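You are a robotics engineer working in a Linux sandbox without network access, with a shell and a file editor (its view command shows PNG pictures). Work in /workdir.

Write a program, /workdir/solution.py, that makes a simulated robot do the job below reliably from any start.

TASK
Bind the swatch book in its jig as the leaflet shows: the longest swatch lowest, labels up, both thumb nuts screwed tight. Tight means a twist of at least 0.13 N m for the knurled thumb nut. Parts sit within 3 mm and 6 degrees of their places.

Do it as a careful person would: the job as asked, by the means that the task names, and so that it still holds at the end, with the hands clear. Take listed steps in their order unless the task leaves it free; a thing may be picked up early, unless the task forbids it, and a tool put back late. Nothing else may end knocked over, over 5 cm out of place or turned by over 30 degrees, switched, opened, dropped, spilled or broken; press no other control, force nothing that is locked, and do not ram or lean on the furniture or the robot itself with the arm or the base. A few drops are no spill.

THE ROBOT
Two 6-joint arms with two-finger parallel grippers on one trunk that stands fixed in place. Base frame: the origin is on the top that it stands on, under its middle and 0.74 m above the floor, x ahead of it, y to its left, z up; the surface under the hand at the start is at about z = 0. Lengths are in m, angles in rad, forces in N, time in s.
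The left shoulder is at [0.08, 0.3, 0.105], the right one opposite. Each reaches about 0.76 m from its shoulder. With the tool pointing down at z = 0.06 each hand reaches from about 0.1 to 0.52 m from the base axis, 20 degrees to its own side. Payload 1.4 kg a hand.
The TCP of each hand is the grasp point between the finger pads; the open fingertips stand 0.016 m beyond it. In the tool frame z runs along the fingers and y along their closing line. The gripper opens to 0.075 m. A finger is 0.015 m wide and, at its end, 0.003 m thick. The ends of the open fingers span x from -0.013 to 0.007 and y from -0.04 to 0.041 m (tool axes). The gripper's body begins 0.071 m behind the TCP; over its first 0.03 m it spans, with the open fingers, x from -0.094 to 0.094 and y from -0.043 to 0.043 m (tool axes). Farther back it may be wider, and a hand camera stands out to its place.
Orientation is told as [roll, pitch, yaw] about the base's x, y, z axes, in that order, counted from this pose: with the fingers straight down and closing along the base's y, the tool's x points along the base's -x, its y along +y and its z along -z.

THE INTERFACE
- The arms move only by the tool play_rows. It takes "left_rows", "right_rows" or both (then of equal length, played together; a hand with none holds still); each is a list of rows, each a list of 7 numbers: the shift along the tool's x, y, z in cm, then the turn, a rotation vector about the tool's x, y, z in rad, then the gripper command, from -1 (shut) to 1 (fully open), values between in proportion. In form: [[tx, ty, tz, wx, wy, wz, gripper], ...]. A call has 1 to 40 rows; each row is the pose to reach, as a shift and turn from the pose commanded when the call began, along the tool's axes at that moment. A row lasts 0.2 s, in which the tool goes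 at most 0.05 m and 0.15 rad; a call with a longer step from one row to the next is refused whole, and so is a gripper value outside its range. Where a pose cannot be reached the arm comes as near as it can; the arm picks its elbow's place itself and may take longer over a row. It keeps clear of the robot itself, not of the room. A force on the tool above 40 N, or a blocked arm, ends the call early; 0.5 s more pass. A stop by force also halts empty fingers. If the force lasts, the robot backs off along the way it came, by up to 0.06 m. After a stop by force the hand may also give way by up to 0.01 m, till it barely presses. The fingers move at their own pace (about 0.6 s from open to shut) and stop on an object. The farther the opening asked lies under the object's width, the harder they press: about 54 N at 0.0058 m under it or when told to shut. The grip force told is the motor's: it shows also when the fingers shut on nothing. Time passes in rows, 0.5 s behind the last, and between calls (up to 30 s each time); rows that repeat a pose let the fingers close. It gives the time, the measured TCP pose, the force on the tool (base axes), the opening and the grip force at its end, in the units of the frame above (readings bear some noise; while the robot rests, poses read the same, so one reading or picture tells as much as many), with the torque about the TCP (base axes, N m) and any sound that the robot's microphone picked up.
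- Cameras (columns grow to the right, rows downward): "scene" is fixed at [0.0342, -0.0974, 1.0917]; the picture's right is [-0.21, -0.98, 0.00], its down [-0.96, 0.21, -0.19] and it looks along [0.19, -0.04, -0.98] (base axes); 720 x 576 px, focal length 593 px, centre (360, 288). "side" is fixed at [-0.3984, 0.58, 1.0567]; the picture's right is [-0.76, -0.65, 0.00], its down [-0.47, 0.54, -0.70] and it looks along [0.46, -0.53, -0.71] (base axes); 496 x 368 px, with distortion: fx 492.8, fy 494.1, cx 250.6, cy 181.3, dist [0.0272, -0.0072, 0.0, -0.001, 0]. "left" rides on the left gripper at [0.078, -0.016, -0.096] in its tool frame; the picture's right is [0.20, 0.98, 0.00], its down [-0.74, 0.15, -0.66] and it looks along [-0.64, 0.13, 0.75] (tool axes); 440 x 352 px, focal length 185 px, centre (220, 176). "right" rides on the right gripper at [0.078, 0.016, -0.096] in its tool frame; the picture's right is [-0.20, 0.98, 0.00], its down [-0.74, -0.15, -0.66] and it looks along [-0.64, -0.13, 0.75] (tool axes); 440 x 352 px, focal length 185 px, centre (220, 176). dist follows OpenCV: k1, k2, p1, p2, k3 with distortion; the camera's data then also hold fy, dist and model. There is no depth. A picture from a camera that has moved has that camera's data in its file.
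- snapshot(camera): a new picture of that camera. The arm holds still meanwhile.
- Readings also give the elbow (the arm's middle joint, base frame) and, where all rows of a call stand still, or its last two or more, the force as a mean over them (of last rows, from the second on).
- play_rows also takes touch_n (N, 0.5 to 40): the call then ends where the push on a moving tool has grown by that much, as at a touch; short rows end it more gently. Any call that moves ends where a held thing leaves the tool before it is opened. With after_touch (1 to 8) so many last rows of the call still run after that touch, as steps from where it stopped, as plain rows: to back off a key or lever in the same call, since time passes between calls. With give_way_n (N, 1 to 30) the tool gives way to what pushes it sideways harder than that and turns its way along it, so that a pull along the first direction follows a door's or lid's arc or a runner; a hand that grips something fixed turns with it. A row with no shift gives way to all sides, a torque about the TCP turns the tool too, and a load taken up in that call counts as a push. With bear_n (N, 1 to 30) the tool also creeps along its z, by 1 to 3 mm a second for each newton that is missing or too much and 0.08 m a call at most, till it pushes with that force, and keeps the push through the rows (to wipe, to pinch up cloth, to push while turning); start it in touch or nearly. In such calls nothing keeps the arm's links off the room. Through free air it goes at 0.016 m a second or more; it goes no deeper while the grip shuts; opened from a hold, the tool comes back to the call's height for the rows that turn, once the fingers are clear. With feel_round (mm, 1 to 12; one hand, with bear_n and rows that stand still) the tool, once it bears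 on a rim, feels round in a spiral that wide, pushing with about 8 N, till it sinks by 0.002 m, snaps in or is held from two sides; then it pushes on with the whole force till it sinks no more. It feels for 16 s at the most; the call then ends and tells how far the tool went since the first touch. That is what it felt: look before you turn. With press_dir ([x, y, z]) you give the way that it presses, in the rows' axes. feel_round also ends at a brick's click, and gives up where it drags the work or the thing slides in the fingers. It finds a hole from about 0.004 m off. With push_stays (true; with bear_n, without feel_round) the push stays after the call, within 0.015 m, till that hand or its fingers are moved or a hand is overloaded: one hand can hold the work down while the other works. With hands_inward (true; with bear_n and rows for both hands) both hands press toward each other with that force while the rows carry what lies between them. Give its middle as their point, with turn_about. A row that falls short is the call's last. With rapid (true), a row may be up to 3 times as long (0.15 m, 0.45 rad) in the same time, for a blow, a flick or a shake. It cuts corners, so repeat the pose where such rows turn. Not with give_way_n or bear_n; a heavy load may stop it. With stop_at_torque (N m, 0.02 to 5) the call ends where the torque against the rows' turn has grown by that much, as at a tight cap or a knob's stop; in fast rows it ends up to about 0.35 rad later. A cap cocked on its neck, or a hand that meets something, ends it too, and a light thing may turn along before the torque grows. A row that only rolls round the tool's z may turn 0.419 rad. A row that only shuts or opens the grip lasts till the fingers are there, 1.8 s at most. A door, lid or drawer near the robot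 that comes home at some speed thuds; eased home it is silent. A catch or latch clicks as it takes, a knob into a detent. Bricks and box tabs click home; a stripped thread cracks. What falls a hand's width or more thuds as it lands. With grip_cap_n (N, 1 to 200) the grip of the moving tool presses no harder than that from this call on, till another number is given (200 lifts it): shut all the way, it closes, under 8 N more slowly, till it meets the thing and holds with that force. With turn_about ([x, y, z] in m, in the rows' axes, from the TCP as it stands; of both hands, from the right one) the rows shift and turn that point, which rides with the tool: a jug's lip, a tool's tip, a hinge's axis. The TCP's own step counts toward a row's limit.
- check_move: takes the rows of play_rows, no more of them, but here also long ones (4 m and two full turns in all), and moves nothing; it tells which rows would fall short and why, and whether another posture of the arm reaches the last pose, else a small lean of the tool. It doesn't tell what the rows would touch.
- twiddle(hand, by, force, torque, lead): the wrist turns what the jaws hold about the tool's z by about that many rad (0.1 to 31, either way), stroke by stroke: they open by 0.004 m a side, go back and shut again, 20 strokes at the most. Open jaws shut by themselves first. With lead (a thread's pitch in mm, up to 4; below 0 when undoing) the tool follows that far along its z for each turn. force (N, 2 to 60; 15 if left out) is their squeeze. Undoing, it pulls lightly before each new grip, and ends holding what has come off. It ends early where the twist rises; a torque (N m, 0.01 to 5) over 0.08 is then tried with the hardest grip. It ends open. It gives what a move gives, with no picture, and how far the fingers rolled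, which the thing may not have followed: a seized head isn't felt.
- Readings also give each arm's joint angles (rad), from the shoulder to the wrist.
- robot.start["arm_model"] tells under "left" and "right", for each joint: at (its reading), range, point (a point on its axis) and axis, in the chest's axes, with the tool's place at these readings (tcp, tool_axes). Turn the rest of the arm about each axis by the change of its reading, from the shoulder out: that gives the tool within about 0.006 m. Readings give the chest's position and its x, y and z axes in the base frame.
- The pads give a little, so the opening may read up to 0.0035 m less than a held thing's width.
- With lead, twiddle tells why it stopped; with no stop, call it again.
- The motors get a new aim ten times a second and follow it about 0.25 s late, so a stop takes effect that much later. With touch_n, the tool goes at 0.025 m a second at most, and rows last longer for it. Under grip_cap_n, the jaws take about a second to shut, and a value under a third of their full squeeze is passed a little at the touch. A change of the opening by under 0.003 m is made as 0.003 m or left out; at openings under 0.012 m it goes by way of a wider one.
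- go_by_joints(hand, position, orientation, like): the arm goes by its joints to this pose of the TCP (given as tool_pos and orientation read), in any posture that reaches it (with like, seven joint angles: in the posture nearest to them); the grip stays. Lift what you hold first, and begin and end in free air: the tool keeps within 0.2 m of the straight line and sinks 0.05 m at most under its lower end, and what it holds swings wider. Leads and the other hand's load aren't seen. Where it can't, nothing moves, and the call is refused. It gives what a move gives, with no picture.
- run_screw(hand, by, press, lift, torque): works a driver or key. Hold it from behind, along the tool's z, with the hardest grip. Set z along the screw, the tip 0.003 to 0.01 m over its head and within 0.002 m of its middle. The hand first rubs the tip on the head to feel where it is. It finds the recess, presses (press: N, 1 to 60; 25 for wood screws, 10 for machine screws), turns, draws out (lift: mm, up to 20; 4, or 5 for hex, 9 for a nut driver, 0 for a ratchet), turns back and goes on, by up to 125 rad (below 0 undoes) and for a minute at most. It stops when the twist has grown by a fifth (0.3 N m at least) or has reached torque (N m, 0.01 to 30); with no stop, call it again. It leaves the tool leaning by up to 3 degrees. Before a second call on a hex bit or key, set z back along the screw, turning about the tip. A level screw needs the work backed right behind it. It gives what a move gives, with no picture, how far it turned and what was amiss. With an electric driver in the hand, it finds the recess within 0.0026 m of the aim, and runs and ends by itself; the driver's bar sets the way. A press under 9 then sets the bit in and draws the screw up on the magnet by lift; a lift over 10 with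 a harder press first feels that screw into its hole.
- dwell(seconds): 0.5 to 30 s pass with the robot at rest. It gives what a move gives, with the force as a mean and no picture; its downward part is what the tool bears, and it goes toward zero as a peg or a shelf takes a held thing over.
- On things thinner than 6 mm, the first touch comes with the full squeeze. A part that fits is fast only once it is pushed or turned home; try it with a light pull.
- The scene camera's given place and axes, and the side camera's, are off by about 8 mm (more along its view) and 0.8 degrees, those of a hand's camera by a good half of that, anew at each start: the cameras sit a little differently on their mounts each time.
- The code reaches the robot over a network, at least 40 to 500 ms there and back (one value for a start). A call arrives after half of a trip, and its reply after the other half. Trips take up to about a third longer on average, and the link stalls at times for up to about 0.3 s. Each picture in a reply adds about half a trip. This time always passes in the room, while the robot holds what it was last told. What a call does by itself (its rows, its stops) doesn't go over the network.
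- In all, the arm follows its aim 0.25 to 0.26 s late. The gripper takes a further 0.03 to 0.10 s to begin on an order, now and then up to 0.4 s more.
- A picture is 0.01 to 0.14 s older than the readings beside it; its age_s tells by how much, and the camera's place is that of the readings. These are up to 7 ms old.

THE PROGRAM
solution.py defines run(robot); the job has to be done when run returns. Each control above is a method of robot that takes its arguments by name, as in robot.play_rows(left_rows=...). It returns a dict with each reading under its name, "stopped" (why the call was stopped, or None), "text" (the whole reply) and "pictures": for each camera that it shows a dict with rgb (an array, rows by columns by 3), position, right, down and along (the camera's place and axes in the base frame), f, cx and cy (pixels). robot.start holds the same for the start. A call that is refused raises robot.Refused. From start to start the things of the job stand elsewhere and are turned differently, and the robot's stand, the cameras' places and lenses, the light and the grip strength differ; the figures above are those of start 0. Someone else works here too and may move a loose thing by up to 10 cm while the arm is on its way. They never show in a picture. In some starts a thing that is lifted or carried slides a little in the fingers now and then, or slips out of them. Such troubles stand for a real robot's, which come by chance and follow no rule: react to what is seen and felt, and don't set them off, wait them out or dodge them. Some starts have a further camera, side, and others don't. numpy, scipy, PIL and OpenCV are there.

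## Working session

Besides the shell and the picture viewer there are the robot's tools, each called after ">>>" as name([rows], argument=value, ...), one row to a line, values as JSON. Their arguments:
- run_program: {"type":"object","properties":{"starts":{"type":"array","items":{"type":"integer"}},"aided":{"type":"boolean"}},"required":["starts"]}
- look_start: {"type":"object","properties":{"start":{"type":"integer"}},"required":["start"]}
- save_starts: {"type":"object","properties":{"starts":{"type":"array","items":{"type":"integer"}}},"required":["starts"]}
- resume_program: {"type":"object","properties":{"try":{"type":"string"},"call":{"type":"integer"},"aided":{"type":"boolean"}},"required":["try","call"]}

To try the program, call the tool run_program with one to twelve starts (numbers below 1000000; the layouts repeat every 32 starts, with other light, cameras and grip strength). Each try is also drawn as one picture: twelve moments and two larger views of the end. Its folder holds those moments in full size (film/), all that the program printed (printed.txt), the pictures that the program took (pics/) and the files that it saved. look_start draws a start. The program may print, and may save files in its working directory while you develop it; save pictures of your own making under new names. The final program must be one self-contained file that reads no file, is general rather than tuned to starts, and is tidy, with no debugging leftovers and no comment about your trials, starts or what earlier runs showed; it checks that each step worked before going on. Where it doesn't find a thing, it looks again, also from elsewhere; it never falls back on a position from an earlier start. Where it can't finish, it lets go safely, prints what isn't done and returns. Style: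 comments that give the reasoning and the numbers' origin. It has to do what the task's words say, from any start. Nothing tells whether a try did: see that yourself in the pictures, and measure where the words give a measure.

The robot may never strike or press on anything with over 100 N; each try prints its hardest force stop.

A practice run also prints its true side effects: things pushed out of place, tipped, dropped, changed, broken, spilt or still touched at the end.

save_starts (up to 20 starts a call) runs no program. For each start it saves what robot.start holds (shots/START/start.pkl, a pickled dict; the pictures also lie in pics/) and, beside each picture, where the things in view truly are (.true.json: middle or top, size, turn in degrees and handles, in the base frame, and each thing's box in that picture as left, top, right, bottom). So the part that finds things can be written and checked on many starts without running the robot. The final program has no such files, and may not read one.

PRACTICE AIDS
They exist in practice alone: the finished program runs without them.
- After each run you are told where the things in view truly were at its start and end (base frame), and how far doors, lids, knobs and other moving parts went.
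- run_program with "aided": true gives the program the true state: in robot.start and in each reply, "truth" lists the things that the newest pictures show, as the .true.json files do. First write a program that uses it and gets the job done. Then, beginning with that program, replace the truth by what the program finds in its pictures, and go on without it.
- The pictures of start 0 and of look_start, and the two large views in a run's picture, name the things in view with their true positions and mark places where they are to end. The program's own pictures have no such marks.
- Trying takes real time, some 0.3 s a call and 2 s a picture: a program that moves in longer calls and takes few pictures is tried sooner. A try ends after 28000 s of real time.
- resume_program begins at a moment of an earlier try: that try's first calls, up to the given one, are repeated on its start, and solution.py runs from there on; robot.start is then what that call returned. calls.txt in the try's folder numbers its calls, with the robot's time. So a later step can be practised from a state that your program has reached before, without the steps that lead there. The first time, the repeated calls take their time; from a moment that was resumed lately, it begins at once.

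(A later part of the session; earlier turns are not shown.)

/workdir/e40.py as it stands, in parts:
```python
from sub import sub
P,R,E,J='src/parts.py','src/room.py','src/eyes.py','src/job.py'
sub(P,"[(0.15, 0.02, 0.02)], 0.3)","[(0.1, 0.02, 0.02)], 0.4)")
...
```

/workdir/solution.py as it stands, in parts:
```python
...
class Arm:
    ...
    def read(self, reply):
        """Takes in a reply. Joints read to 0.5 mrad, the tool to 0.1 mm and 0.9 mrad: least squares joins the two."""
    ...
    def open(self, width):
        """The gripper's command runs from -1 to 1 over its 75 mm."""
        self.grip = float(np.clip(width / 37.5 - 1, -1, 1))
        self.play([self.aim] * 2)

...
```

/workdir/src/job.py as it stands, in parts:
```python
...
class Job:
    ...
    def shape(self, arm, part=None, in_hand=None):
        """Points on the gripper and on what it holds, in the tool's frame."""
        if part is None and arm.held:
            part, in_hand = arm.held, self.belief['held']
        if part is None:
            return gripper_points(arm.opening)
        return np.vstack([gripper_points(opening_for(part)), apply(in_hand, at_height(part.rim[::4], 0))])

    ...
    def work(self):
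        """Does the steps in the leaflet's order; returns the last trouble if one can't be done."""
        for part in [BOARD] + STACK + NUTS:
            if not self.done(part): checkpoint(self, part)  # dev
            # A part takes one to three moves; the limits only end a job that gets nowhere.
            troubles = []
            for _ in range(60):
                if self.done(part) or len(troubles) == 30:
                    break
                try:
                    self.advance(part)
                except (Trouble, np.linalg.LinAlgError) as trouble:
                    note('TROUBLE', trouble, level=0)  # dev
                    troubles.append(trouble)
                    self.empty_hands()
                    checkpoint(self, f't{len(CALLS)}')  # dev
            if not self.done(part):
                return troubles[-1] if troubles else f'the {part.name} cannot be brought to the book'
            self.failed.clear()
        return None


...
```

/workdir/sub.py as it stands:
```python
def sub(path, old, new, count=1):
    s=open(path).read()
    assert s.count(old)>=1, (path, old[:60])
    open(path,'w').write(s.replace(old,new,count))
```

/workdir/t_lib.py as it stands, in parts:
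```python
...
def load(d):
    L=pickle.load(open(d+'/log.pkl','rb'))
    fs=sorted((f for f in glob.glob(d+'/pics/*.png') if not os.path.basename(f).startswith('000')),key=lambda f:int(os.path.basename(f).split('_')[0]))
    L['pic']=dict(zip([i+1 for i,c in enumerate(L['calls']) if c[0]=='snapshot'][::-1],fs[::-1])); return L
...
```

```bash
cd /workdir && cat src/base.py src/view.py src/belief.py; python build.py && python t_lint.py
```

```text
"""Binds the swatch book: back board, swatches from long to short, header card, binding strip, two thumb nuts.

The holes leave about 1 mm of play, while the arms' readings err by several millimetres and degrees. So:
- The scene camera finds the jig and the parts, with both arms swung aside.
- A hand's camera then fits known outlines to its picture: the part as it lies, the part as it sits in the fingers,
  the jig and the posts.
- One Kalman filter takes in all these fits, and so learns the errors of the arms and cameras as the job goes on.
- Each step is checked: a grasp by the opening and a look, a placing by its depth and a look, a nut by its twist.
  After a trouble the next step is planned anew from what is seen: a part is sought again, moved aside or turned over.

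Lengths are in mm and angles in rad. Poses are 4 x 4 matrices, in the base frame unless said otherwise. The sizes and
colours of the parts, the jig and the fingers are measured from camera pictures of them.
"""
from collections import namedtuple
from contextlib import suppress
from copy import copy
from math import acos, asin, atan2, cos, hypot, pi, radians, sin

import cv2
import numpy as np
from scipy.spatial.transform import Rotation


# ---------------------------------------------------------------------------------------------- poses
def rot_x(a):
    c, s = cos(a), sin(a)
    return np.array([[1, 0, 0], [0, c, -s], [0, s, c]])


def rot_y(a):
    c, s = cos(a), sin(a)
    return np.array([[c, 0, s], [0, 1, 0], [-s, 0, c]])


def rot_z(a):
    c, s = cos(a), sin(a)
    return np.array([[c, -s, 0], [s, c, 0], [0, 0, 1]])


def rot(vector):
    return cv2.Rodrigues(np.asarray(vector, float))[0]


def rotvec(R):
    return Rotation.from_matrix(R).as_rotvec()


def pose(R=None, p=(0, 0, 0)):
    T = np.eye(4)
    if R is not None:
        T[:3, :3] = R
    T[:3, 3] = p
    return T


def flat(x, y, z, yaw=0.0):
    """A level pose."""
    return pose(rot_z(yaw), (x, y, z))


def inv(T):
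    return pose(T[:3, :3].T, -T[:3, :3].T @ T[:3, 3])


def apply(T, points):
    return np.asarray(points, float) @ T[:3, :3].T + T[:3, 3]


def moved(T, d):
    """T shifted by d[:3] and turned about its own origin by d[3:], both in the outer axes."""
    return pose(rot(d[3:]) @ T[:3, :3], T[:3, 3] + d[:3])


def raised(T, dz):
    return pose(T[:3, :3], T[:3, 3] + [0, 0, dz])


def difference(A, B):
    """The d for which moved(B, d) is A."""
    return np.r_[A[:3, 3] - B[:3, 3], rotvec(A[:3, :3] @ B[:3, :3].T)]


def yaw_of(T):
    return atan2(T[1, 0], T[0, 0])


def wrap(a):
    return (a + pi) % (2 * pi) - pi


def sigmas(xy, z, tilt, yaw):
    """Sizes for the six parts of a difference between poses."""
    return np.array([xy, xy, z, tilt, tilt, yaw])


# ---------------------------------------------------------------------------------------------- kinematics
# The tool's axes with the fingers straight down, and in the frame of the last joint.
DOWN = np.diag([-1.0, 1.0, -1.0])
FLANGE = np.array([[0, 0, 1.0], [0, 1, 0], [-1, 0, 0]])
# Lengths and ranges are those of the robot's arm_model. The joints 0 to 5 are the foot, the shoulder, the elbow and
# the wrist's pitch, yaw and roll; side is 1 for the left arm and -1 for the right. The forearm is cranked by 60 mm.
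UPPER, FORE, BEND, LINK = 264.0, hypot(245, 60), atan2(60, 245), 74.0
TCP = np.array([44.0, 0.0, 166.3])
# The elbow is kept 0.23 rad short of straight, where the robot could take up the posture with the elbow down.
LOW = np.array([-2.58, -1.536, -1.1, -1.536, -1.536, -2.059])
HIGH = np.array([2.58, 2.059, 1.483, 1.536, 1.536, 2.059])


def chain(side, q):
    """Axis and place of each joint, and the tool's pose."""
    R = rot_z(q[0])
    axes, places = [R[:, 2], R[:, 1], R[:, 1], R[:, 1]], [np.array([60.0, 300.0 * side, 105.0])]
    places.append(places[-1] + 20 * R[:, 0])
    R = R @ rot_y(q[1])
    places.append(places[-1] + UPPER * R[:, 2])
    R = R @ rot_y(q[2])
    places.append(places[-1] + R @ [245.0, 0.0, 60.0])
    R = R @ rot_y(q[3])
    places += [places[-1] + LINK * R[:, 0]] * 2
    axes.append(R[:, 2])
    R = R @ rot_z(q[4]) @ rot_x(q[5])
    axes.append(R[:, 0])
    R = R @ FLANGE
    return np.array(axes), np.array(places), pose(R, places[-1] + R @ TCP)


def forward(side, q):
    return chain(side, q)[2]


def inverse(side, T):
    """Joint angles for a tool pose, elbow up, ranges not checked; None if it is too far."""
    R = T[:3, :3]
    w = T[:3, 3] - R @ TCP - [60, 300 * side, 105]
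    q0 = atan2(w[1], w[0])
    L = rot_z(-q0) @ R @ FLANGE.T
    pitch = atan2(-L[2, 0], L[0, 0])
    r, z = hypot(w[0], w[1]) - 20 - LINK * cos(pitch), w[2] + LINK * sin(pitch)
    d = hypot(r, z)
    if not 50 < d < UPPER + FORE - 1:
        return None
    up = atan2(z, r) + acos((UPPER ** 2 + d * d - FORE ** 2) / (2 * UPPER * d))
    q1 = pi / 2 - up
    q2 = BEND - atan2(z - UPPER * sin(up), r - UPPER * cos(up)) - q1
    return np.array([q0, q1, q2, pitch - q1 - q2, asin(np.clip(L[1, 0], -1, 1)), atan2(-L[1, 2], L[1, 1])])


def margin(q):
    """How far the joints are from the ends of their ranges."""
    return -1.0 if q is None else min((q - LOW).min(), (HIGH - q).min())


# ---------------------------------------------------------------------------------------------- pictures
def tint(shares):
    """Brightness, red against green and green against blue, as logarithms of a colour's shares of the table's."""
    return (np.log(shares + 0.08) @ np.array([[1 / 3, 1, 0], [1 / 3, -1, 1], [1 / 3, 0, -1]])).astype(np.float32)


class View:
    """A picture with its camera, as an ideal pinhole. Pixels marked as hidden count neither for nor against a part."""

    def __init__(self, picture, greys):
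        self.focal = np.array([picture['f'], picture.get('fy') or picture['f']])
        self.centre = np.array([picture['cx'], picture['cy']]) - 0.5
        self.rgb = np.asarray(picture['rgb'], np.float32)
        self.hidden = np.zeros(self.rgb.shape[:2], np.uint8)
        self.K = np.array([[self.focal[0], 0, self.centre[0]], [0, self.focal[1], self.centre[1]], [0, 0, 1]])
        if np.any(picture.get('dist')):
            lens = np.array(picture['dist'], float)
            self.rgb = cv2.undistort(self.rgb, self.K, lens)
            self.hidden = (cv2.undistort(self.hidden + 255, self.K, lens) < 255).astype(np.uint8)
        self.hidden[:3] = self.hidden[-3:] = self.hidden[:, :3] = self.hidden[:, -3:] = 1
        axes = np.array([picture['right'], picture['down'], picture['along']]).T
        self.T = pose(Rotation.from_matrix(axes).as_matrix(), 1e3 * np.array(picture['position']))
        # The grey table is the white balance. It fills most of the pixels that are about as bright and as tinted as
        # it was in this camera's earlier pictures.
        greys += [] if greys else [self.table_colour()]
        pixels = self.rgb[::3, ::3].reshape(-1, 3)
        shares = pixels / np.median(greys, axis=0)
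        grey = (shares.min(1) > 0.75 * shares.max(1)) & (shares.max(1) > 0.55)
        if grey.mean() > 0.1:
            greys.append(np.median(pixels[grey], axis=0))
        table = np.median(greys, axis=0)
        self.tints, self.glare = tint(cv2.GaussianBlur(self.rgb, (0, 0), 0.6) / table), tint(255 / table)
        self.maps = {}
        self.trace = []  # dev

    def table_colour(self):
        """The commonest hue among the brighter half of the places where the table should show."""
        uv = self.pixel(apply(inv(self.T), at_height(grid(range(100, 600, 8), range(-560, 561, 8)), 0)))
        pixels = self.sample(uv[self.shows(uv)]) + 1
        pixels = pixels[pixels.sum(1) >= 0.6 * np.percentile(pixels.sum(1), 80)]
        hues = np.diff(np.log(pixels), axis=1)
        alike = np.abs(hues[::len(hues) // 200 + 1, None] - hues).max(2) < 0.04
        return np.median(pixels[alike[alike.sum(1).argmax()]], axis=0)

    def pixel(self, points):
        """Where points in the camera's frame show."""
        return points[..., :2] / np.maximum(points[..., 2:], 1.0) * self.focal + self.centre

    def shows(self, uv):
        h, w = self.hidden.shape
        return self.hidden[np.clip(uv[..., 1], 0, h - 1).astype(int), np.clip(uv[..., 0], 0, w - 1).astype(int)] == 0

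    def sample(self, uv):
        return lookup(self.rgb, uv)

    def likeness(self, colours, shade):
        """Per pixel, near 1 for one of these tints. Shade and sheen thin a colour, so strong ones get more room."""
        key = (*colours, shade)
        if key not in self.maps:
            distance = np.inf
            for mean in np.array(colours, np.float32):
                spread = np.array([shade, 0.05 + 0.17 * abs(mean[1:]).max(), 0.06 + 0.2 * abs(mean[2])], np.float32)
                distance = np.minimum(distance, (((self.tints - mean) / spread) ** 2).sum(2))
            self.maps[key] = 1 / (1 + (distance / 4) ** 2)
        return self.maps[key]

    def busy(self):
        """Per pixel, 1 within about 25 mm of a change of tint and 0 on the bare table."""
        if 'busy' not in self.maps:
            size = 2 * int(25 * self.focal[0] / max(self.T[2, 3], 100)) + 1
            window = np.ones((size, size), np.uint8)
            change = cv2.dilate(self.tints, window) - cv2.erode(self.tints, window)
            self.maps['busy'] = (change.max(2) > 0.2).astype(np.float32)
        return self.maps['busy']

    def hide(self, T, points, grow=2):
        """Marks what a convex thing at the pose T (camera frame) covers."""
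        X = apply(T, points)
        if X[:, 2].max() < 10:
            return
        # Corners behind the lens are drawn forward along the thing till they are in front of it.
        front, behind = X[X[:, 2] >= 10], X[X[:, 2] < 10]
        cuts = [a + (b - a) * (a[2] - 10) / (a[2] - b[2]) for a in front for b in behind]
        hull = cv2.convexHull(np.round(self.pixel(np.array([*front, *cuts]))).astype(np.int32))
        cv2.fillConvexPoly(self.hidden, hull, 1)
        cv2.polylines(self.hidden, [hull], True, 1, 2 * grow + 1)


def lookup(image, uv):
    """Bilinear samples of an image, for an array of places of any shape."""
    count = np.size(uv) // 2
    # OpenCV takes fewer than 32767 places to a row.
    places = np.zeros((count // 1024 + 1, 1024, 2), np.float32)
    places.reshape(-1, 2)[:count] = np.reshape(uv, (-1, 2))
    values = cv2.remap(image, places, None, cv2.INTER_LINEAR, borderMode=cv2.BORDER_REPLICATE)
    return values.reshape((-1,) + image.shape[2:])[:count].reshape(np.shape(uv)[:-1] + image.shape[2:])


def find_edges(view, uv, normal, reach):
    """Offset of the colour step next to each point, along its normal, its strength and its bright side."""
    steps = np.arange(-reach - 2.5, reach + 2.6, 0.5)
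    line = uv[:, None] + steps[:, None] * normal[:, None]
    along = normal[:, None, ::-1] * [-0.7, 0.7]
    profile = (view.sample(line - along) + view.sample(line) + view.sample(line + along)) / 3
    slope = np.linalg.norm(profile[:, 4:] - profile[:, :-4], axis=2)
    peak = (slope[:, 1:-1] >= slope[:, :-2]) & (slope[:, 1:-1] >= slope[:, 2:])
    # Among clear steps the nearest one wins, so that a stronger step further off does not capture the point.
    merit = peak * slope[:, 1:-1] / (slope[:, 1:-1] + 40) * np.exp(-0.5 * (steps[3:-3] / reach) ** 2)
    rows, best = np.arange(len(uv)), merit.argmax(1)
    strength = slope[rows, best + 1] * (merit.max(1) > 0)
    # Lenses blur in linear light, so the step's middle is found there.
    window = np.clip(best[:, None] + np.arange(-2, 9), 0, len(steps) - 1)
    light = (profile[rows[:, None], window] / 255) ** 2.2
    before, after = light[:, :2].mean(1), light[:, -2:].mean(1)
    level = (light * ((after - before) / (after + before + 0.004) ** 2)[:, None]).sum(2)
    rise = level[:, 2:] - level[:, :-2]
    rise = np.maximum(rise - 0.35 * rise.max(1, keepdims=True), 0) + 1e-12
    bright = np.tanh(4 * (after - before).sum(1) / (after + before + 0.004).sum(1))
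    return (rise * steps[window][:, 1:-1]).sum(1) / rise.sum(1), strength, bright


def nominal_mount(side):
    """A hand camera's pose in the tool's frame, as the robot's description gives it."""
    along = np.array([-0.6428, 0.1332 * side, 0.7544])
    right = np.array([along[1], -along[0], 0]) / hypot(*along[:2])
    axes = np.array([right, np.cross(along, right), along]).T
    return pose(Rotation.from_matrix(axes).as_matrix(), (78.2, -16.2 * side, -96.5))


# ---------------------------------------------------------------------------------------------- estimation
class Belief:
    """One Kalman filter over all that is uncertain: the arms' errors, the cameras' places and the parts' poses.

    Entries are poses (errors as in moved) or plain vectors. As they share one covariance, a close look at one
    part also corrects the arm, the scene camera and every part that only the scene camera has seen."""

    def __init__(self):
        self.mean, self.place, self.P = {}, {}, np.zeros((0, 0))

    def __getitem__(self, name):
        return self.mean[name]

    def restart(self, name, mean, sigma):
        """Sets an entry anew, and forgets how it went with the others."""
        if name not in self.place:
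            self.place[name] = np.arange(len(self.P), len(self.P) + len(sigma))
            self.P = np.pad(self.P, (0, len(sigma)))
        self.mean[name] = mean
        self.loosen(name, sigma, 0.0)

    def loosen(self, name, sigma, keep=1.0):
        """Keeps a share of an entry's error, and adds a new one of this size."""
        at = self.place[name]
        self.P[at] *= np.reshape(keep, (-1, 1))
        self.P[:, at] *= keep
        self.P[at, at] += np.square(sigma)

    @staticmethod
    def _changed(mean, error):
        return moved(mean, error) if mean.ndim == 2 else mean + error

    def _slope(self, predict, names):
        """The predicted pose, its derivative by the named entries, and their places in the covariance."""
        value, columns = predict(), []
        for name in names:
            mean = self.mean[name]
            for step in 1e-4 * np.eye(len(self.place[name])):
                self.mean[name] = self._changed(mean, step)
                other = predict()
                turn = other[:3, :3] @ value[:3, :3].T
                columns.append([*(other[:3, 3] - value[:3, 3]), *((turn - turn.T)[[2, 0, 1], [1, 2, 0]] / 2)])
            self.mean[name] = mean
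        return value, np.array(columns).T / 1e-4, np.concatenate([self.place[name] for name in names])

    def spread(self, predict, names):
        """The pose that predict() makes of the named entries, and its covariance."""
        value, J, at = self._slope(predict, names)
        return value, J @ self.P[np.ix_(at, at)] @ J.T

    def learn(self, predict, names, fit, gate=35):
        """Takes in that predict() was measured by the fit, unless its chi squared is beyond the gate.

        With six degrees of freedom, chance passes 35 a few times in a million, and 16 once in seventy."""
        noise = np.linalg.inv(fit.H + np.diag(sigmas(300, 300, 3, 3) ** -2.0))
        # Neighbouring edge points share their errors, so the fit is trusted less than it claims.
        seen, extra, noise = fit.T, noise @ fit.g, 2 * noise + np.diag(sigmas(0.12, 0.2, 0.002, 0.0015) ** 2)
        before, error = dict(self.mean), np.zeros(len(self.P))
        for _ in range(3):
            value, J, at = self._slope(predict, names)
            innovation = difference(seen, value) + extra + J @ error[at]
            inverse_s = np.linalg.inv(J @ self.P[np.ix_(at, at)] @ J.T + noise)
            gain = self.P[:, at] @ J.T @ inverse_s
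            error = gain @ innovation
            self.mean = {name: self._changed(mean, error[self.place[name]]) for name, mean in before.items()}
            if np.abs(extra - innovation)[3:].max() < 0.015:
                break
        self.surprise = innovation @ inverse_s @ innovation  # dev
        if innovation @ inverse_s @ innovation > gate:
            self.mean = before
            return False
        self.P -= gain @ J @ self.P[at]
        self.P = (self.P + self.P.T) / 2
        return True
2618 lines
unused [('run', 2507)]
local unused probes 382 {'poses'}
local unused steep 455 {'T'}
local unused probes 461 {'poses'}
local unused outline 615 {'eye'}
undefined {'refusal'}
2521 lines; over 120: 0 max 120
no docstring: []
```

```bash
cd /workdir && python - <<'E'
from sub import sub
sub('src/job.py', """                except (Trouble, np.linalg.LinAlgError) as trouble:
""", """                except (Trouble, ValueError) as trouble:
                    # A value error comes from a fit that has no solution, which a new picture may mend as well.
""")
E
python build.py && python t_lint.py && rm -rf src_043 && cp -r src src_043 && python build.py final && cp solution.py final_043.py && grep -nE "note\(|checkpoint|keep_view|# dev|trace|surprise|truth|open\('" solution.py; python - <<'E'
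import ast
src=open('/workdir/solution.py').read()
ns={}; exec(src,ns); print('ok',len(src.splitlines()))
E
grep -nEi "start [0-9]|trial|earlier run|tried|layout" solution.py | head
```

```text
2619 lines
unused [('run', 2508)]
local unused probes 382 {'poses'}
local unused steep 455 {'T'}
local unused probes 461 {'poses'}
local unused outline 615 {'eye'}
undefined {'refusal'}
2522 lines; over 120: 0 max 120
no docstring: []
2522 lines
ok 2522
697:        trial = shaken(np.repeat(poses, tries, 0), steps.reshape(-1, 6))
698:        scores = score(view, part, trial, 4.0 if k < rounds // 3 else 2.5).reshape(len(poses), tries)
699:        poses = trial[scores.argmax(1) + tries * np.arange(len(poses))]
734:            trial = score(view, part, to_camera @ poses @ rolled @ from_middle, step * 0.7)
735:            turns[some] = np.where(trial > scores[some], yaw, turns[some])
736:            scores[some] = np.maximum(trial, scores[some])
1278:    def trial(shape, yaw):
1283:    trials = [trial(nut, 0)]
1284:    if trials[0][0] < 0.95:
1285:        trials += [trial(nut.upright, 0)] + [trial(NutOnSide(nut.upright), k * pi / 6) for k in range(6)]
```

>>> run_program(starts=[2000,2003,2006,2009,2012,2015,2018,2021,2024,2027])

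```text
start 2000: the program ran to its end; ended at 1953 s after 976 calls; force stops 0; side effects: none; picture: runs/043_start2000/film.png
truly, at the start (base frame, m): back board middle [0.404, 0.138, 0.025], turned -17.0 degrees; black swatch card middle [0.201, -0.384, 0.014], turned -80.0 degrees; blue swatch card middle [0.235, 0.127, 0.014], turned -86.0 degrees; green swatch card middle [0.224, 0.296, 0.014], turned -86.0 degrees; red swatch card middle [0.17, -0.217, 0.014], turned -80.0 degrees; orange swatch card middle [0.229, 0.211, 0.014], turned -86.0 degrees; yellow swatch card middle [0.216, -0.468, 0.014], turned -80.0 degrees; pink swatch card middle [0.24, 0.042, 0.014], turned -86.0 degrees; white swatch card middle [0.361, -0.525, 0.012], turned -106.0 degrees; header card middle [0.399, -0.209, 0.014], turned -107.0 degrees; binding strip middle [0.376, -0.285, 0.014], turned -107.0 degrees; knurled thumb nut middle [0.468, -0.195, 0.007], turned 171.0 degrees; knurled thumb nut middle [0.35, -0.504, 0.007], turned 41.0 degrees; ribbed rest middle [0.192, -0.34, 0.006], turned -80.0 degrees; folded grey t-shirt middle [0.613, 0.36, 0.031], turned -3.0 degrees; ribbed rest middle [0.232, 0.167, 0.006], turned -86.0 degrees
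truly, at the end (base frame, m): back board middle [0.301, -0.1, 0.035], turned -90.0 degrees; black swatch card middle [0.292, -0.099, 0.016], turned -90.0 degrees; blue swatch card middle [0.298, -0.099, 0.02], turned -90.0 degrees; green swatch card middle [0.304, -0.099, 0.024], turned -90.0 degrees; red swatch card middle [0.31, -0.1, 0.028], turned -90.0 degrees; orange swatch card middle [0.316, -0.099, 0.032], turned -91.0 degrees; yellow swatch card middle [0.322, -0.099, 0.036], turned -91.0 degrees; pink swatch card middle [0.328, -0.1, 0.04], turned -91.0 degrees; white swatch card middle [0.335, -0.1, 0.044], turned -91.0 degrees; header card middle [0.343, -0.1, 0.047], turned -91.0 degrees; binding strip middle [0.342, -0.1, 0.051], turned -91.0 degrees; knurled thumb nut middle [0.32, -0.1, 0.059], turned 129.0 degrees; knurled thumb nut middle [0.365, -0.101, 0.059], turned -145.0 degrees
The book is bound, and the thumb nuts are tight with 0.24 and 0.28 N m.

start 2003: the program ran to its end; ended at 1707 s after 747 calls; force stops 0; side effects: none; picture: runs/043_start2003/film.png
truly, at the start (base frame, m): back board middle [0.432, 0.4, 0.025], turned -9.0 degrees; black swatch card middle [0.153, -0.065, 0.014], turned -98.0 degrees; blue swatch card middle [0.25, 0.431, 0.014], turned -98.0 degrees; green swatch card middle [0.272, 0.599, 0.014], turned -98.0 degrees; red swatch card middle [0.176, 0.104, 0.014], turned -98.0 degrees; orange swatch card middle [0.261, 0.515, 0.014], turned -98.0 degrees; yellow swatch card middle [0.142, -0.149, 0.014], turned -98.0 degrees; pink swatch card middle [0.238, 0.346, 0.014], turned -98.0 degrees; white swatch card middle [0.317, 0.203, 0.012], turned -53.0 degrees; header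 card middle [0.382, 0.023, 0.014], turned -124.0 degrees; binding strip middle [0.338, -0.044, 0.014], turned -124.0 degrees; knurled thumb nut middle [0.285, -0.236, 0.007], turned 34.0 degrees; knurled thumb nut middle [0.299, -0.154, 0.007], turned -22.0 degrees; binding leaflet middle [0.601, 0.181, 0.133], turned -93.0 degrees; folded blue t-shirt middle [0.605, -0.26, 0.031], turned 3.0 degrees; folded blue t-shirt middle [0.603, -0.253, 0.01], turned 3.0 degrees
truly, at the end (base frame, m): back board middle [0.3, 0.2, 0.035], turned -90.0 degrees; black swatch card middle [0.291, 0.201, 0.016], turned -92.0 degrees; blue swatch card middle [0.297, 0.201, 0.02], turned -91.0 degrees; green swatch card middle [0.304, 0.201, 0.024], turned -91.0 degrees; red swatch card middle [0.31, 0.2, 0.028], turned -90.0 degrees; orange swatch card middle [0.316, 0.2, 0.032], turned -90.0 degrees; yellow swatch card middle [0.322, 0.2, 0.036], turned -91.0 degrees; pink swatch card middle [0.327, 0.2, 0.04], turned -91.0 degrees; white swatch card middle [0.333, 0.2, 0.044], turned -91.0 degrees; header card middle [0.342, 0.2, 0.047], turned -91.0 degrees; binding strip middle [0.341, 0.2, 0.051], turned -91.0 degrees; knurled thumb nut middle [0.364, 0.199, 0.059], turned -92.0 degrees; knurled thumb nut middle [0.319, 0.2, 0.059], turned 153.0 degrees
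The book is bound, and the thumb nuts are tight with 0.33 and 0.30 N m.

start 2006: the program ran to its end; ended at 1726 s after 834 calls; force stops 0; side effects: none; picture: runs/043_start2006/film.png
truly, at the start (base frame, m): back board middle [0.492, 0.062, 0.025], turned 92.0 degrees; black swatch card middle [0.261, -0.471, 0.014], turned -86.0 degrees; blue swatch card middle [0.181, 0.004, 0.014], turned -101.0 degrees; green swatch card middle [0.213, 0.171, 0.014], turned -101.0 degrees; red swatch card middle [0.249, -0.302, 0.014], turned -86.0 degrees; orange swatch card middle [0.197, 0.087, 0.014], turned -101.0 degrees; yellow swatch card middle [0.267, -0.556, 0.014], turned -86.0 degrees; pink swatch card middle [0.165, -0.08, 0.014], turned -101.0 degrees; white swatch card middle [0.42, -0.54, 0.002], turned 122.0 degrees; header card middle [0.398, -0.327, 0.014], turned -92.0 degrees; binding strip middle [0.396, -0.407, 0.014], turned -92.0 degrees; knurled thumb nut middle [0.46, -0.224, 0.007], turned 121.0 degrees; knurled thumb nut middle [0.094, -0.458, 0.007], turned 23.0 degrees; ribbed rest middle [0.397, -0.362, 0.006], turned -92.0 degrees; binding leaflet middle [0.612, -0.226, 0.133], turned -90.0 degrees; ribbed rest middle [0.258, -0.427, 0.006], turned -86.0 degrees
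truly, at the end (base frame, m): back board middle [0.302, -0.2, 0.035], turned -90.0 degrees; black swatch card middle [0.292, -0.199, 0.016], turned -91.0 degrees; blue swatch card middle [0.298, -0.2, 0.02], turned -90.0 degrees; green swatch card middle [0.304, -0.2, 0.024], turned -91.0 degrees; red swatch card middle [0.311, -0.2, 0.028], turned -91.0 degrees; orange swatch card middle [0.317, -0.201, 0.032], turned -91.0 degrees; yellow swatch card middle [0.322, -0.2, 0.036], turned -91.0 degrees; pink swatch card middle [0.328, -0.2, 0.04], turned -91.0 degrees; white swatch card middle [0.334, -0.201, 0.044], turned -91.0 degrees; header card middle [0.342, -0.201, 0.047], turned -91.0 degrees; binding strip middle [0.342, -0.201, 0.051], turned -91.0 degrees; knurled thumb nut middle [0.321, -0.2, 0.059], turned 95.0 degrees; knurled thumb nut middle [0.366, -0.201, 0.059], turned 161.0 degrees
The book is bound, and the thumb nuts are tight with 0.42 and 0.40 N m.

start 2009: the program ran to its end; ended at 1730 s after 871 calls; force stops 0; side effects: none; picture: runs/043_start2009/film.png
truly, at the start (base frame, m): back board middle [0.364, 0.114, 0.025], turned 0.0 degrees; black swatch card middle [0.193, -0.383, 0.014], turned -91.0 degrees; blue swatch card middle [0.236, 0.115, 0.014], turned -97.0 degrees; green swatch card middle [0.257, 0.284, 0.014], turned -97.0 degrees; red swatch card middle [0.196, -0.213, 0.014], turned -91.0 degrees; orange swatch card middle [0.247, 0.2, 0.014], turned -97.0 degrees; yellow swatch card middle [0.192, -0.468, 0.014], turned -91.0 degrees; pink swatch card middle [0.225, 0.031, 0.014], turned -97.0 degrees; white swatch card middle [0.337, -0.298, 0.017], turned 157.0 degrees; header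 card middle [0.373, -0.294, 0.014], turned -112.0 degrees; binding strip middle [0.344, -0.369, 0.014], turned -110.0 degrees; knurled thumb nut middle [0.398, -0.45, 0.007], turned -151.0 degrees; knurled thumb nut middle [0.417, -0.507, 0.007], turned -82.0 degrees; ribbed rest middle [0.36, -0.326, 0.006], turned -111.0 degrees; binding leaflet middle [0.564, -0.134, 0.133], turned -87.0 degrees; ribbed rest middle [0.241, 0.155, 0.006], turned -97.0 degrees
truly, at the end (base frame, m): back board middle [0.302, -0.1, 0.035], turned -90.0 degrees; black swatch card middle [0.292, -0.1, 0.016], turned -91.0 degrees; blue swatch card middle [0.298, -0.101, 0.02], turned -90.0 degrees; green swatch card middle [0.304, -0.101, 0.024], turned -90.0 degrees; red swatch card middle [0.31, -0.101, 0.028], turned -90.0 degrees; orange swatch card middle [0.316, -0.1, 0.032], turned -90.0 degrees; yellow swatch card middle [0.322, -0.101, 0.036], turned -90.0 degrees; pink swatch card middle [0.328, -0.101, 0.04], turned -90.0 degrees; white swatch card middle [0.334, -0.101, 0.044], turned -90.0 degrees; header card middle [0.343, -0.101, 0.047], turned -90.0 degrees; binding strip middle [0.342, -0.101, 0.051], turned -91.0 degrees; knurled thumb nut middle [0.366, -0.101, 0.059], turned -60.0 degrees; knurled thumb nut middle [0.321, -0.1, 0.059], turned 24.0 degrees
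The book is bound, and the thumb nuts are tight with 0.23 and 0.34 N m.

start 2012: the program ran to its end; ended at 1769 s after 878 calls; force stops 0; side effects: none; picture: runs/043_start2012/film.png
truly, at the start (base frame, m): back board middle [0.406, 0.297, 0.025], turned 174.0 degrees; black swatch card middle [0.251, -0.208, 0.014], turned -97.0 degrees; blue swatch card middle [0.246, 0.313, 0.014], turned -74.0 degrees; green swatch card middle [0.198, 0.476, 0.014], turned -74.0 degrees; red swatch card middle [0.271, -0.039, 0.014], turned -97.0 degrees; orange swatch card middle [0.222, 0.394, 0.014], turned -74.0 degrees; yellow swatch card middle [0.241, -0.292, 0.014], turned -97.0 degrees; pink swatch card middle [0.269, 0.231, 0.014], turned -74.0 degrees; white swatch card middle [0.407, -0.177, 0.002], turned 99.0 degrees; header card middle [0.403, -0.017, 0.014], turned -80.0 degrees; binding strip middle [0.417, -0.096, 0.014], turned -80.0 degrees; knurled thumb nut middle [0.384, -0.24, 0.007], turned -7.0 degrees; knurled thumb nut middle [0.352, -0.314, 0.007], turned 112.0 degrees; ribbed rest middle [0.234, 0.351, 0.006], turned -74.0 degrees; ribbed rest middle [0.257, -0.163, 0.006], turned -97.0 degrees; binding leaflet middle [0.607, 0.175, 0.133], turned -91.0 degrees
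truly, at the end (base frame, m): back board middle [0.301, 0.1, 0.035], turned -90.0 degrees; black swatch card middle [0.291, 0.099, 0.016], turned -90.0 degrees; blue swatch card middle [0.297, 0.099, 0.02], turned -90.0 degrees; green swatch card middle [0.304, 0.099, 0.024], turned -90.0 degrees; red swatch card middle [0.31, 0.1, 0.028], turned -90.0 degrees; orange swatch card middle [0.316, 0.099, 0.032], turned -91.0 degrees; yellow swatch card middle [0.321, 0.1, 0.036], turned -90.0 degrees; pink swatch card middle [0.327, 0.1, 0.04], turned -91.0 degrees; white swatch card middle [0.333, 0.099, 0.044], turned -90.0 degrees; header card middle [0.342, 0.099, 0.047], turned -91.0 degrees; binding strip middle [0.342, 0.1, 0.051], turned -91.0 degrees; knurled thumb nut middle [0.365, 0.099, 0.059], turned 134.0 degrees; knurled thumb nut middle [0.32, 0.1, 0.059], turned -101.0 degrees
The book is bound, and the thumb nuts are tight with 0.31 and 0.31 N m.

start 2015: the program ran to its end; ended at 1703 s after 923 calls; force stops 0; side effects: none; picture: runs/043_start2015/film.png
truly, at the start (base frame, m): back board middle [0.375, 0.267, 0.025], turned 5.0 degrees; black swatch card middle [0.254, -0.28, 0.014], turned -80.0 degrees; blue swatch card middle [0.205, 0.215, 0.014], turned -94.0 degrees; green swatch card middle [0.216, 0.384, 0.014], turned -94.0 degrees; red swatch card middle [0.224, -0.113, 0.014], turned -80.0 degrees; orange swatch card middle [0.211, 0.3, 0.014], turned -94.0 degrees; yellow swatch card middle [0.27, -0.363, 0.014], turned -80.0 degrees; pink swatch card middle [0.2, 0.13, 0.014], turned -94.0 degrees; white swatch card middle [0.292, 0.01, 0.012], turned -112.0 degrees; header card middle [0.403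, -0.134, 0.014], turned -88.0 degrees; binding strip middle [0.406, -0.214, 0.014], turned -88.0 degrees; knurled thumb nut middle [0.402, -0.291, 0.007], turned -71.0 degrees; knurled thumb nut middle [0.433, -0.342, 0.007], turned 118.0 degrees; ribbed rest middle [0.404, -0.169, 0.006], turned -88.0 degrees; ribbed rest middle [0.246, -0.236, 0.006], turned -80.0 degrees; ribbed rest middle [0.208, 0.255, 0.006], turned -94.0 degrees
truly, at the end (base frame, m): back board middle [0.3, 0.0, 0.035], turned -90.0 degrees; black swatch card middle [0.292, 0.001, 0.016], turned -90.0 degrees; blue swatch card middle [0.297, 0.001, 0.02], turned -90.0 degrees; green swatch card middle [0.304, 0.0, 0.024], turned -90.0 degrees; red swatch card middle [0.31, 0.0, 0.028], turned -90.0 degrees; orange swatch card middle [0.315, 0.0, 0.032], turned -90.0 degrees; yellow swatch card middle [0.321, 0.0, 0.036], turned -90.0 degrees; pink swatch card middle [0.327, 0.0, 0.04], turned -90.0 degrees; white swatch card middle [0.333, 0.0, 0.044], turned -91.0 degrees; header card middle [0.341, -0.001, 0.047], turned -90.0 degrees; binding strip middle [0.341, -0.001, 0.051], turned -91.0 degrees; knurled thumb nut middle [0.319, 0.0, 0.059], turned -53.0 degrees; knurled thumb nut middle [0.364, -0.001, 0.059], turned 137.0 degrees
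The book is bound, and the thumb nuts are tight with 0.44 and 0.22 N m.

start 2018: the program ran to its end; ended at 1781 s after 817 calls; force stops 0; side effects: none; picture: runs/043_start2018/film.png
truly, at the start (base frame, m): back board middle [0.431, 0.383, 0.025], turned 175.0 degrees; black swatch card middle [0.16, -0.093, 0.014], turned -86.0 degrees; blue swatch card middle [0.208, 0.389, 0.014], turned -98.0 degrees; green swatch card middle [0.231, 0.558, 0.014], turned -98.0 degrees; red swatch card middle [0.15, 0.076, 0.014], turned -86.0 degrees; orange swatch card middle [0.22, 0.474, 0.014], turned -98.0 degrees; yellow swatch card middle [0.165, -0.178, 0.014], turned -86.0 degrees; pink swatch card middle [0.196, 0.305, 0.014], turned -98.0 degrees; white swatch card middle [0.407, -0.156, 0.002], turned 71.0 degrees; header card middle [0.37, 0.067, 0.014], turned -100.0 degrees; binding strip middle [0.357, -0.012, 0.014], turned -100.0 degrees; knurled thumb nut middle [0.394, -0.287, 0.007], turned 126.0 degrees; knurled thumb nut middle [0.439, 0.145, 0.007], turned 12.0 degrees; binding leaflet middle [0.608, 0.227, 0.133], turned -91.0 degrees; folded blue t-shirt middle [0.605, -0.26, 0.031], turned 3.0 degrees; folded blue t-shirt middle [0.603, -0.253, 0.01], turned 3.0 degrees
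truly, at the end (base frame, m): back board middle [0.301, 0.2, 0.035], turned -90.0 degrees; black swatch card middle [0.292, 0.201, 0.016], turned -91.0 degrees; blue swatch card middle [0.299, 0.2, 0.02], turned -91.0 degrees; green swatch card middle [0.305, 0.2, 0.024], turned -90.0 degrees; red swatch card middle [0.31, 0.2, 0.028], turned -91.0 degrees; orange swatch card middle [0.316, 0.2, 0.032], turned -90.0 degrees; yellow swatch card middle [0.322, 0.2, 0.036], turned -90.0 degrees; pink swatch card middle [0.328, 0.199, 0.04], turned -90.0 degrees; white swatch card middle [0.334, 0.2, 0.044], turned -90.0 degrees; header card middle [0.343, 0.199, 0.047], turned -91.0 degrees; binding strip middle [0.343, 0.199, 0.051], turned -91.0 degrees; knurled thumb nut middle [0.365, 0.199, 0.059], turned 115.0 degrees; knurled thumb nut middle [0.32, 0.2, 0.059], turned 0.0 degrees; ribbed rest middle [0.213, 0.429, 0.006], turned -98.0 degrees
The book is bound, and the thumb nuts are tight with 0.22 and 0.25 N m.

start 2021: the program ran to its end; ended at 1685 s after 862 calls; force stops 0; side effects: none; picture: runs/043_start2021/film.png
truly, at the start (base frame, m): back board middle [0.36, 0.163, 0.025], turned 12.0 degrees; black swatch card middle [0.286, -0.329, 0.014], turned -85.0 degrees; blue swatch card middle [0.187, 0.229, 0.014], turned -93.0 degrees; green swatch card middle [0.197, 0.398, 0.014], turned -93.0 degrees; red swatch card middle [0.272, -0.159, 0.014], turned -85.0 degrees; orange swatch card middle [0.192, 0.313, 0.014], turned -93.0 degrees; yellow swatch card middle [0.293, -0.413, 0.014], turned -85.0 degrees; pink swatch card middle [0.182, 0.144, 0.014], turned -93.0 degrees; white swatch card middle [0.541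, -0.27, 0.002], turned 92.0 degrees; header card middle [0.4, -0.13, 0.014], turned -90.0 degrees; binding strip middle [0.4, -0.21, 0.014], turned -90.0 degrees; knurled thumb nut middle [0.469, -0.057, 0.007], turned -63.0 degrees; knurled thumb nut middle [0.084, -0.135, 0.007], turned 99.0 degrees; ribbed rest middle [0.282, -0.284, 0.006], turned -85.0 degrees; ribbed rest middle [0.4, -0.165, 0.006], turned -90.0 degrees; ribbed rest middle [0.189, 0.268, 0.006], turned -93.0 degrees
truly, at the end (base frame, m): back board middle [0.302, 0.0, 0.035], turned -90.0 degrees; black swatch card middle [0.292, 0.001, 0.016], turned -91.0 degrees; blue swatch card middle [0.298, -0.001, 0.02], turned -90.0 degrees; green swatch card middle [0.304, 0.001, 0.024], turned -90.0 degrees; red swatch card middle [0.31, 0.001, 0.028], turned -90.0 degrees; orange swatch card middle [0.317, 0.0, 0.032], turned -90.0 degrees; yellow swatch card middle [0.322, 0.0, 0.036], turned -90.0 degrees; pink swatch card middle [0.328, 0.0, 0.04], turned -90.0 degrees; white swatch card middle [0.335, 0.0, 0.044], turned -90.0 degrees; header card middle [0.342, -0.001, 0.047], turned -91.0 degrees; binding strip middle [0.343, 0.0, 0.051], turned -92.0 degrees; knurled thumb nut middle [0.321, 0.0, 0.059], turned -90.0 degrees; knurled thumb nut middle [0.366, -0.001, 0.059], turned 117.0 degrees
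The book is bound, and the thumb nuts are tight with 0.45 and 0.34 N m.

start 2024: the program ran to its end; ended at 1792 s after 907 calls; force stops 0; side effects: none; picture: runs/043_start2024/film.png
truly, at the start (base frame, m): back board middle [0.388, 0.17, 0.025], turned 164.0 degrees; black swatch card middle [0.247, -0.523, 0.014], turned -88.0 degrees; blue swatch card middle [0.168, 0.02, 0.014], turned -102.0 degrees; green swatch card middle [0.203, 0.187, 0.014], turned -102.0 degrees; red swatch card middle [0.241, -0.353, 0.014], turned -88.0 degrees; orange swatch card middle [0.186, 0.104, 0.014], turned -102.0 degrees; yellow swatch card middle [0.25, -0.608, 0.014], turned -88.0 degrees; pink swatch card middle [0.151, -0.063, 0.014], turned -102.0 degrees; white swatch card middle [0.274, -0.439, 0.014], turned 93.0 degrees; header card middle [0.418, -0.326, 0.014], turned -101.0 degrees; binding strip middle [0.403, -0.405, 0.014], turned -101.0 degrees; knurled thumb nut middle [0.433, -0.582, 0.007], turned 137.0 degrees; knurled thumb nut middle [0.578, -0.473, 0.007], turned -84.0 degrees; ribbed rest middle [0.412, -0.36, 0.006], turned -101.0 degrees; binding leaflet middle [0.593, -0.223, 0.133], turned -89.0 degrees; folded grey t-shirt middle [0.613, 0.26, 0.031], turned -3.0 degrees
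truly, at the end (base frame, m): back board middle [0.302, -0.2, 0.035], turned -90.0 degrees; black swatch card middle [0.292, -0.199, 0.016], turned -91.0 degrees; blue swatch card middle [0.298, -0.2, 0.02], turned -90.0 degrees; green swatch card middle [0.305, -0.2, 0.024], turned -90.0 degrees; red swatch card middle [0.31, -0.201, 0.028], turned -90.0 degrees; orange swatch card middle [0.317, -0.2, 0.032], turned -91.0 degrees; yellow swatch card middle [0.323, -0.2, 0.036], turned -91.0 degrees; pink swatch card middle [0.329, -0.201, 0.04], turned -91.0 degrees; white swatch card middle [0.335, -0.201, 0.044], turned -91.0 degrees; header card middle [0.343, -0.2, 0.047], turned -90.0 degrees; binding strip middle [0.344, -0.2, 0.051], turned -92.0 degrees; knurled thumb nut middle [0.366, -0.201, 0.059], turned 91.0 degrees; knurled thumb nut middle [0.321, -0.2, 0.059], turned -38.0 degrees
The book is bound, and the thumb nuts are tight with 0.54 and 0.43 N m.

start 2027: the program ran to its end; ended at 1901 s after 1117 calls; force stops 0; side effects: none; picture: runs/043_start2027/film.png
truly, at the start (base frame, m): back board middle [0.389, 0.26, 0.025], turned -13.0 degrees; black swatch card middle [0.262, -0.28, 0.014], turned -77.0 degrees; blue swatch card middle [0.215, 0.217, 0.014], turned -98.0 degrees; green swatch card middle [0.24, 0.385, 0.014], turned -98.0 degrees; red swatch card middle [0.225, -0.114, 0.014], turned -77.0 degrees; orange swatch card middle [0.227, 0.301, 0.014], turned -98.0 degrees; yellow swatch card middle [0.281, -0.363, 0.014], turned -77.0 degrees; pink swatch card middle [0.202, 0.133, 0.014], turned -98.0 degrees; white swatch card middle [0.296, 0.069, 0.009], turned 96.0 degrees; header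 card middle [0.4, -0.13, 0.014], turned -90.0 degrees; binding strip middle [0.4, -0.21, 0.014], turned -90.0 degrees; knurled thumb nut middle [0.428, -0.339, 0.007], turned 92.0 degrees; knurled thumb nut middle [0.432, -0.449, 0.007], turned 162.0 degrees; ribbed rest middle [0.4, -0.165, 0.006], turned -90.0 degrees; ribbed rest middle [0.252, -0.236, 0.006], turned -77.0 degrees; ribbed rest middle [0.221, 0.256, 0.006], turned -98.0 degrees
truly, at the end (base frame, m): back board middle [0.301, 0.0, 0.035], turned -90.0 degrees; black swatch card middle [0.291, 0.001, 0.016], turned -90.0 degrees; blue swatch card middle [0.297, 0.0, 0.02], turned -90.0 degrees; green swatch card middle [0.303, 0.001, 0.024], turned -90.0 degrees; red swatch card middle [0.31, 0.0, 0.028], turned -90.0 degrees; orange swatch card middle [0.316, -0.001, 0.032], turned -91.0 degrees; yellow swatch card middle [0.321, 0.0, 0.036], turned -91.0 degrees; pink swatch card middle [0.327, 0.0, 0.04], turned -91.0 degrees; white swatch card middle [0.333, 0.0, 0.044], turned -91.0 degrees; header card middle [0.342, -0.001, 0.047], turned -91.0 degrees; binding strip middle [0.342, 0.0, 0.051], turned -90.0 degrees; knurled thumb nut middle [0.365, -0.001, 0.059], turned 178.0 degrees; knurled thumb nut middle [0.32, 0.0, 0.059], turned -8.0 degrees
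The book is bound, and the thumb nuts are tight with 0.40 and 0.23 N m.
```

```bash
cd /workdir; cmp solution.py final_043.py && echo same; ls runs/043_start2000 runs/043_start2000/film | head -40; head -5 runs/043_start2000/calls.txt | cut -c1-250; for d in runs/043_*; do echo $d $(grep -ciE "left the tool" $d/calls.txt) $(grep -ciE "thud|crack|click|sound" $d/calls.txt) $(grep -ci "stopped" $d/calls.txt); done; ls runs/043_start2000/pics | tail -5
```

```text
same
runs/043_start2000:
calls.txt
film
film.png
pics
printed.txt
solution.py

runs/043_start2000/film:
00_0s.png
01_55s.png
02_135s.png
03_214s.png
04_335s.png
05_574s.png
06_707s.png
07_918s.png
08_1079s.png
09_1331s.png
10_1799s.png
11_1953s.png
1 1.0 s go_by_joints
2 3.3 s play_rows
3 10.0 s play_rows
4 12.6 s play_rows
5 12.7 s snapshot
runs/043_start2000 0 0 0
runs/043_start2003 0 0 0
runs/043_start2006 0 0 0
runs/043_start2009 0 0 0
runs/043_start2012 0 0 0
runs/043_start2015 0 0 0
runs/043_start2018 0 0 0
runs/043_start2021 0 0 0
runs/043_start2024 0 0 0
runs/043_start2027 0 0 0
970_right.png
981_right.json
981_right.png
990_right.json
990_right.png
```

View /workdir/runs/043_start2027/film.png

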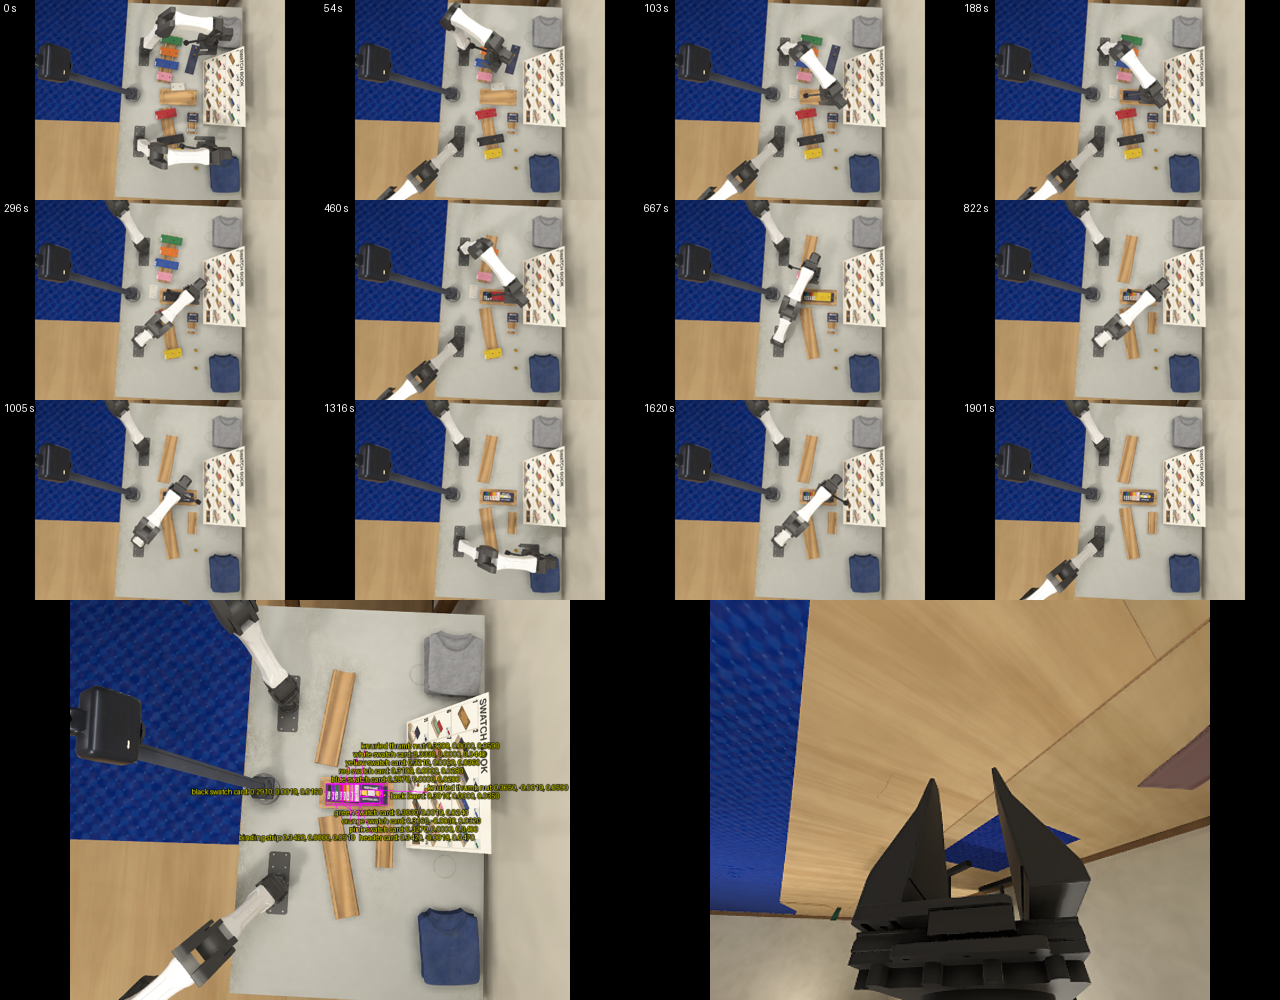

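```bash
cd /workdir && cat > t_end.py <<'E'
import sys,glob,os,json,re,numpy as np,cv2
run=sys.argv[1]
tiles=[]
for d in sorted(glob.glob(f'runs/{run}_*')):
    fs=sorted(glob.glob(d+'/pics/*.png'),key=lambda f:int(os.path.basename(f).split('_')[0]))
    last=sorted(glob.glob(d+'/film/*.png'))[-1]
    im=cv2.imread(last)
    # the jig in the scene picture, by the last scene camera's data
    cam=json.load(open([f for f in fs if 'scene' in f][-1][:-4]+'.json'))
    tiles.append((d,im,cam,fs))
    print(d,im.shape,len(fs),[int(os.path.basename(f).split('_')[0]) for f in fs if 'scene' in f])
pos=dict(zip([t[0] for t in tiles],[eval(a) for a in sys.argv[2:]]))
out=[]
for d,im,cam,fs in tiles:
    p=np.array([0.305,pos[d],0.03])-cam['position']
    s=im.shape[1]/720
    u=(cam['cx']+cam['f']*p@cam['right']/(p@cam['along']))*s; v=(cam['cy']+cam['f']*p@cam['down']/(p@cam['along']))*s
    r=int(75*s); pad=cv2.copyMakeBorder(im,r,r,r,r,cv2.BORDER_CONSTANT)
    c=cv2.resize(pad[int(v):int(v)+2*r,int(u):int(u)+2*r],(400,400),interpolation=cv2.INTER_CUBIC)
    cv2.putText(c,d[-4:],(5,20),0,0.7,(0,255,255),2); out.append(c)
while len(out)%4: out.append(np.zeros_like(out[0]))
cv2.imwrite('v/ends.png',np.vstack([np.hstack(out[i:i+4]) for i in range(0,len(out),4)]))
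E
python t_end.py 043 -0.1 0.2 -0.2 -0.1 0.1 0 0.2 0 -0.2 0
```

```text
runs/043_start2000 (400, 640, 3) 210 [0, 14, 15, 225, 307, 318, 544, 561, 580, 873]
runs/043_start2003 (400, 640, 3) 164 [0, 14, 15, 16, 588, 602, 603]
runs/043_start2006 (400, 640, 3) 182 [0, 14, 15, 16, 153, 450, 720, 727]
runs/043_start2009 (400, 640, 3) 187 [0, 14, 15, 162, 170, 180, 244, 296, 303, 312, 321, 377, 384, 460]
runs/043_start2012 (400, 640, 3) 173 [0, 14, 15, 283, 544, 740]
runs/043_start2015 (400, 640, 3) 185 [0, 14, 15, 16]
runs/043_start2018 (400, 640, 3) 172 [0, 14, 15, 252, 361, 417, 681]
runs/043_start2021 (400, 640, 3) 173 [0, 14, 15, 256, 306, 456]
runs/043_start2024 (400, 640, 3) 188 [0, 14, 15, 16, 257, 460, 608]
runs/043_start2027 (400, 640, 3) 213 [0, 14, 15, 16, 95, 634]
```

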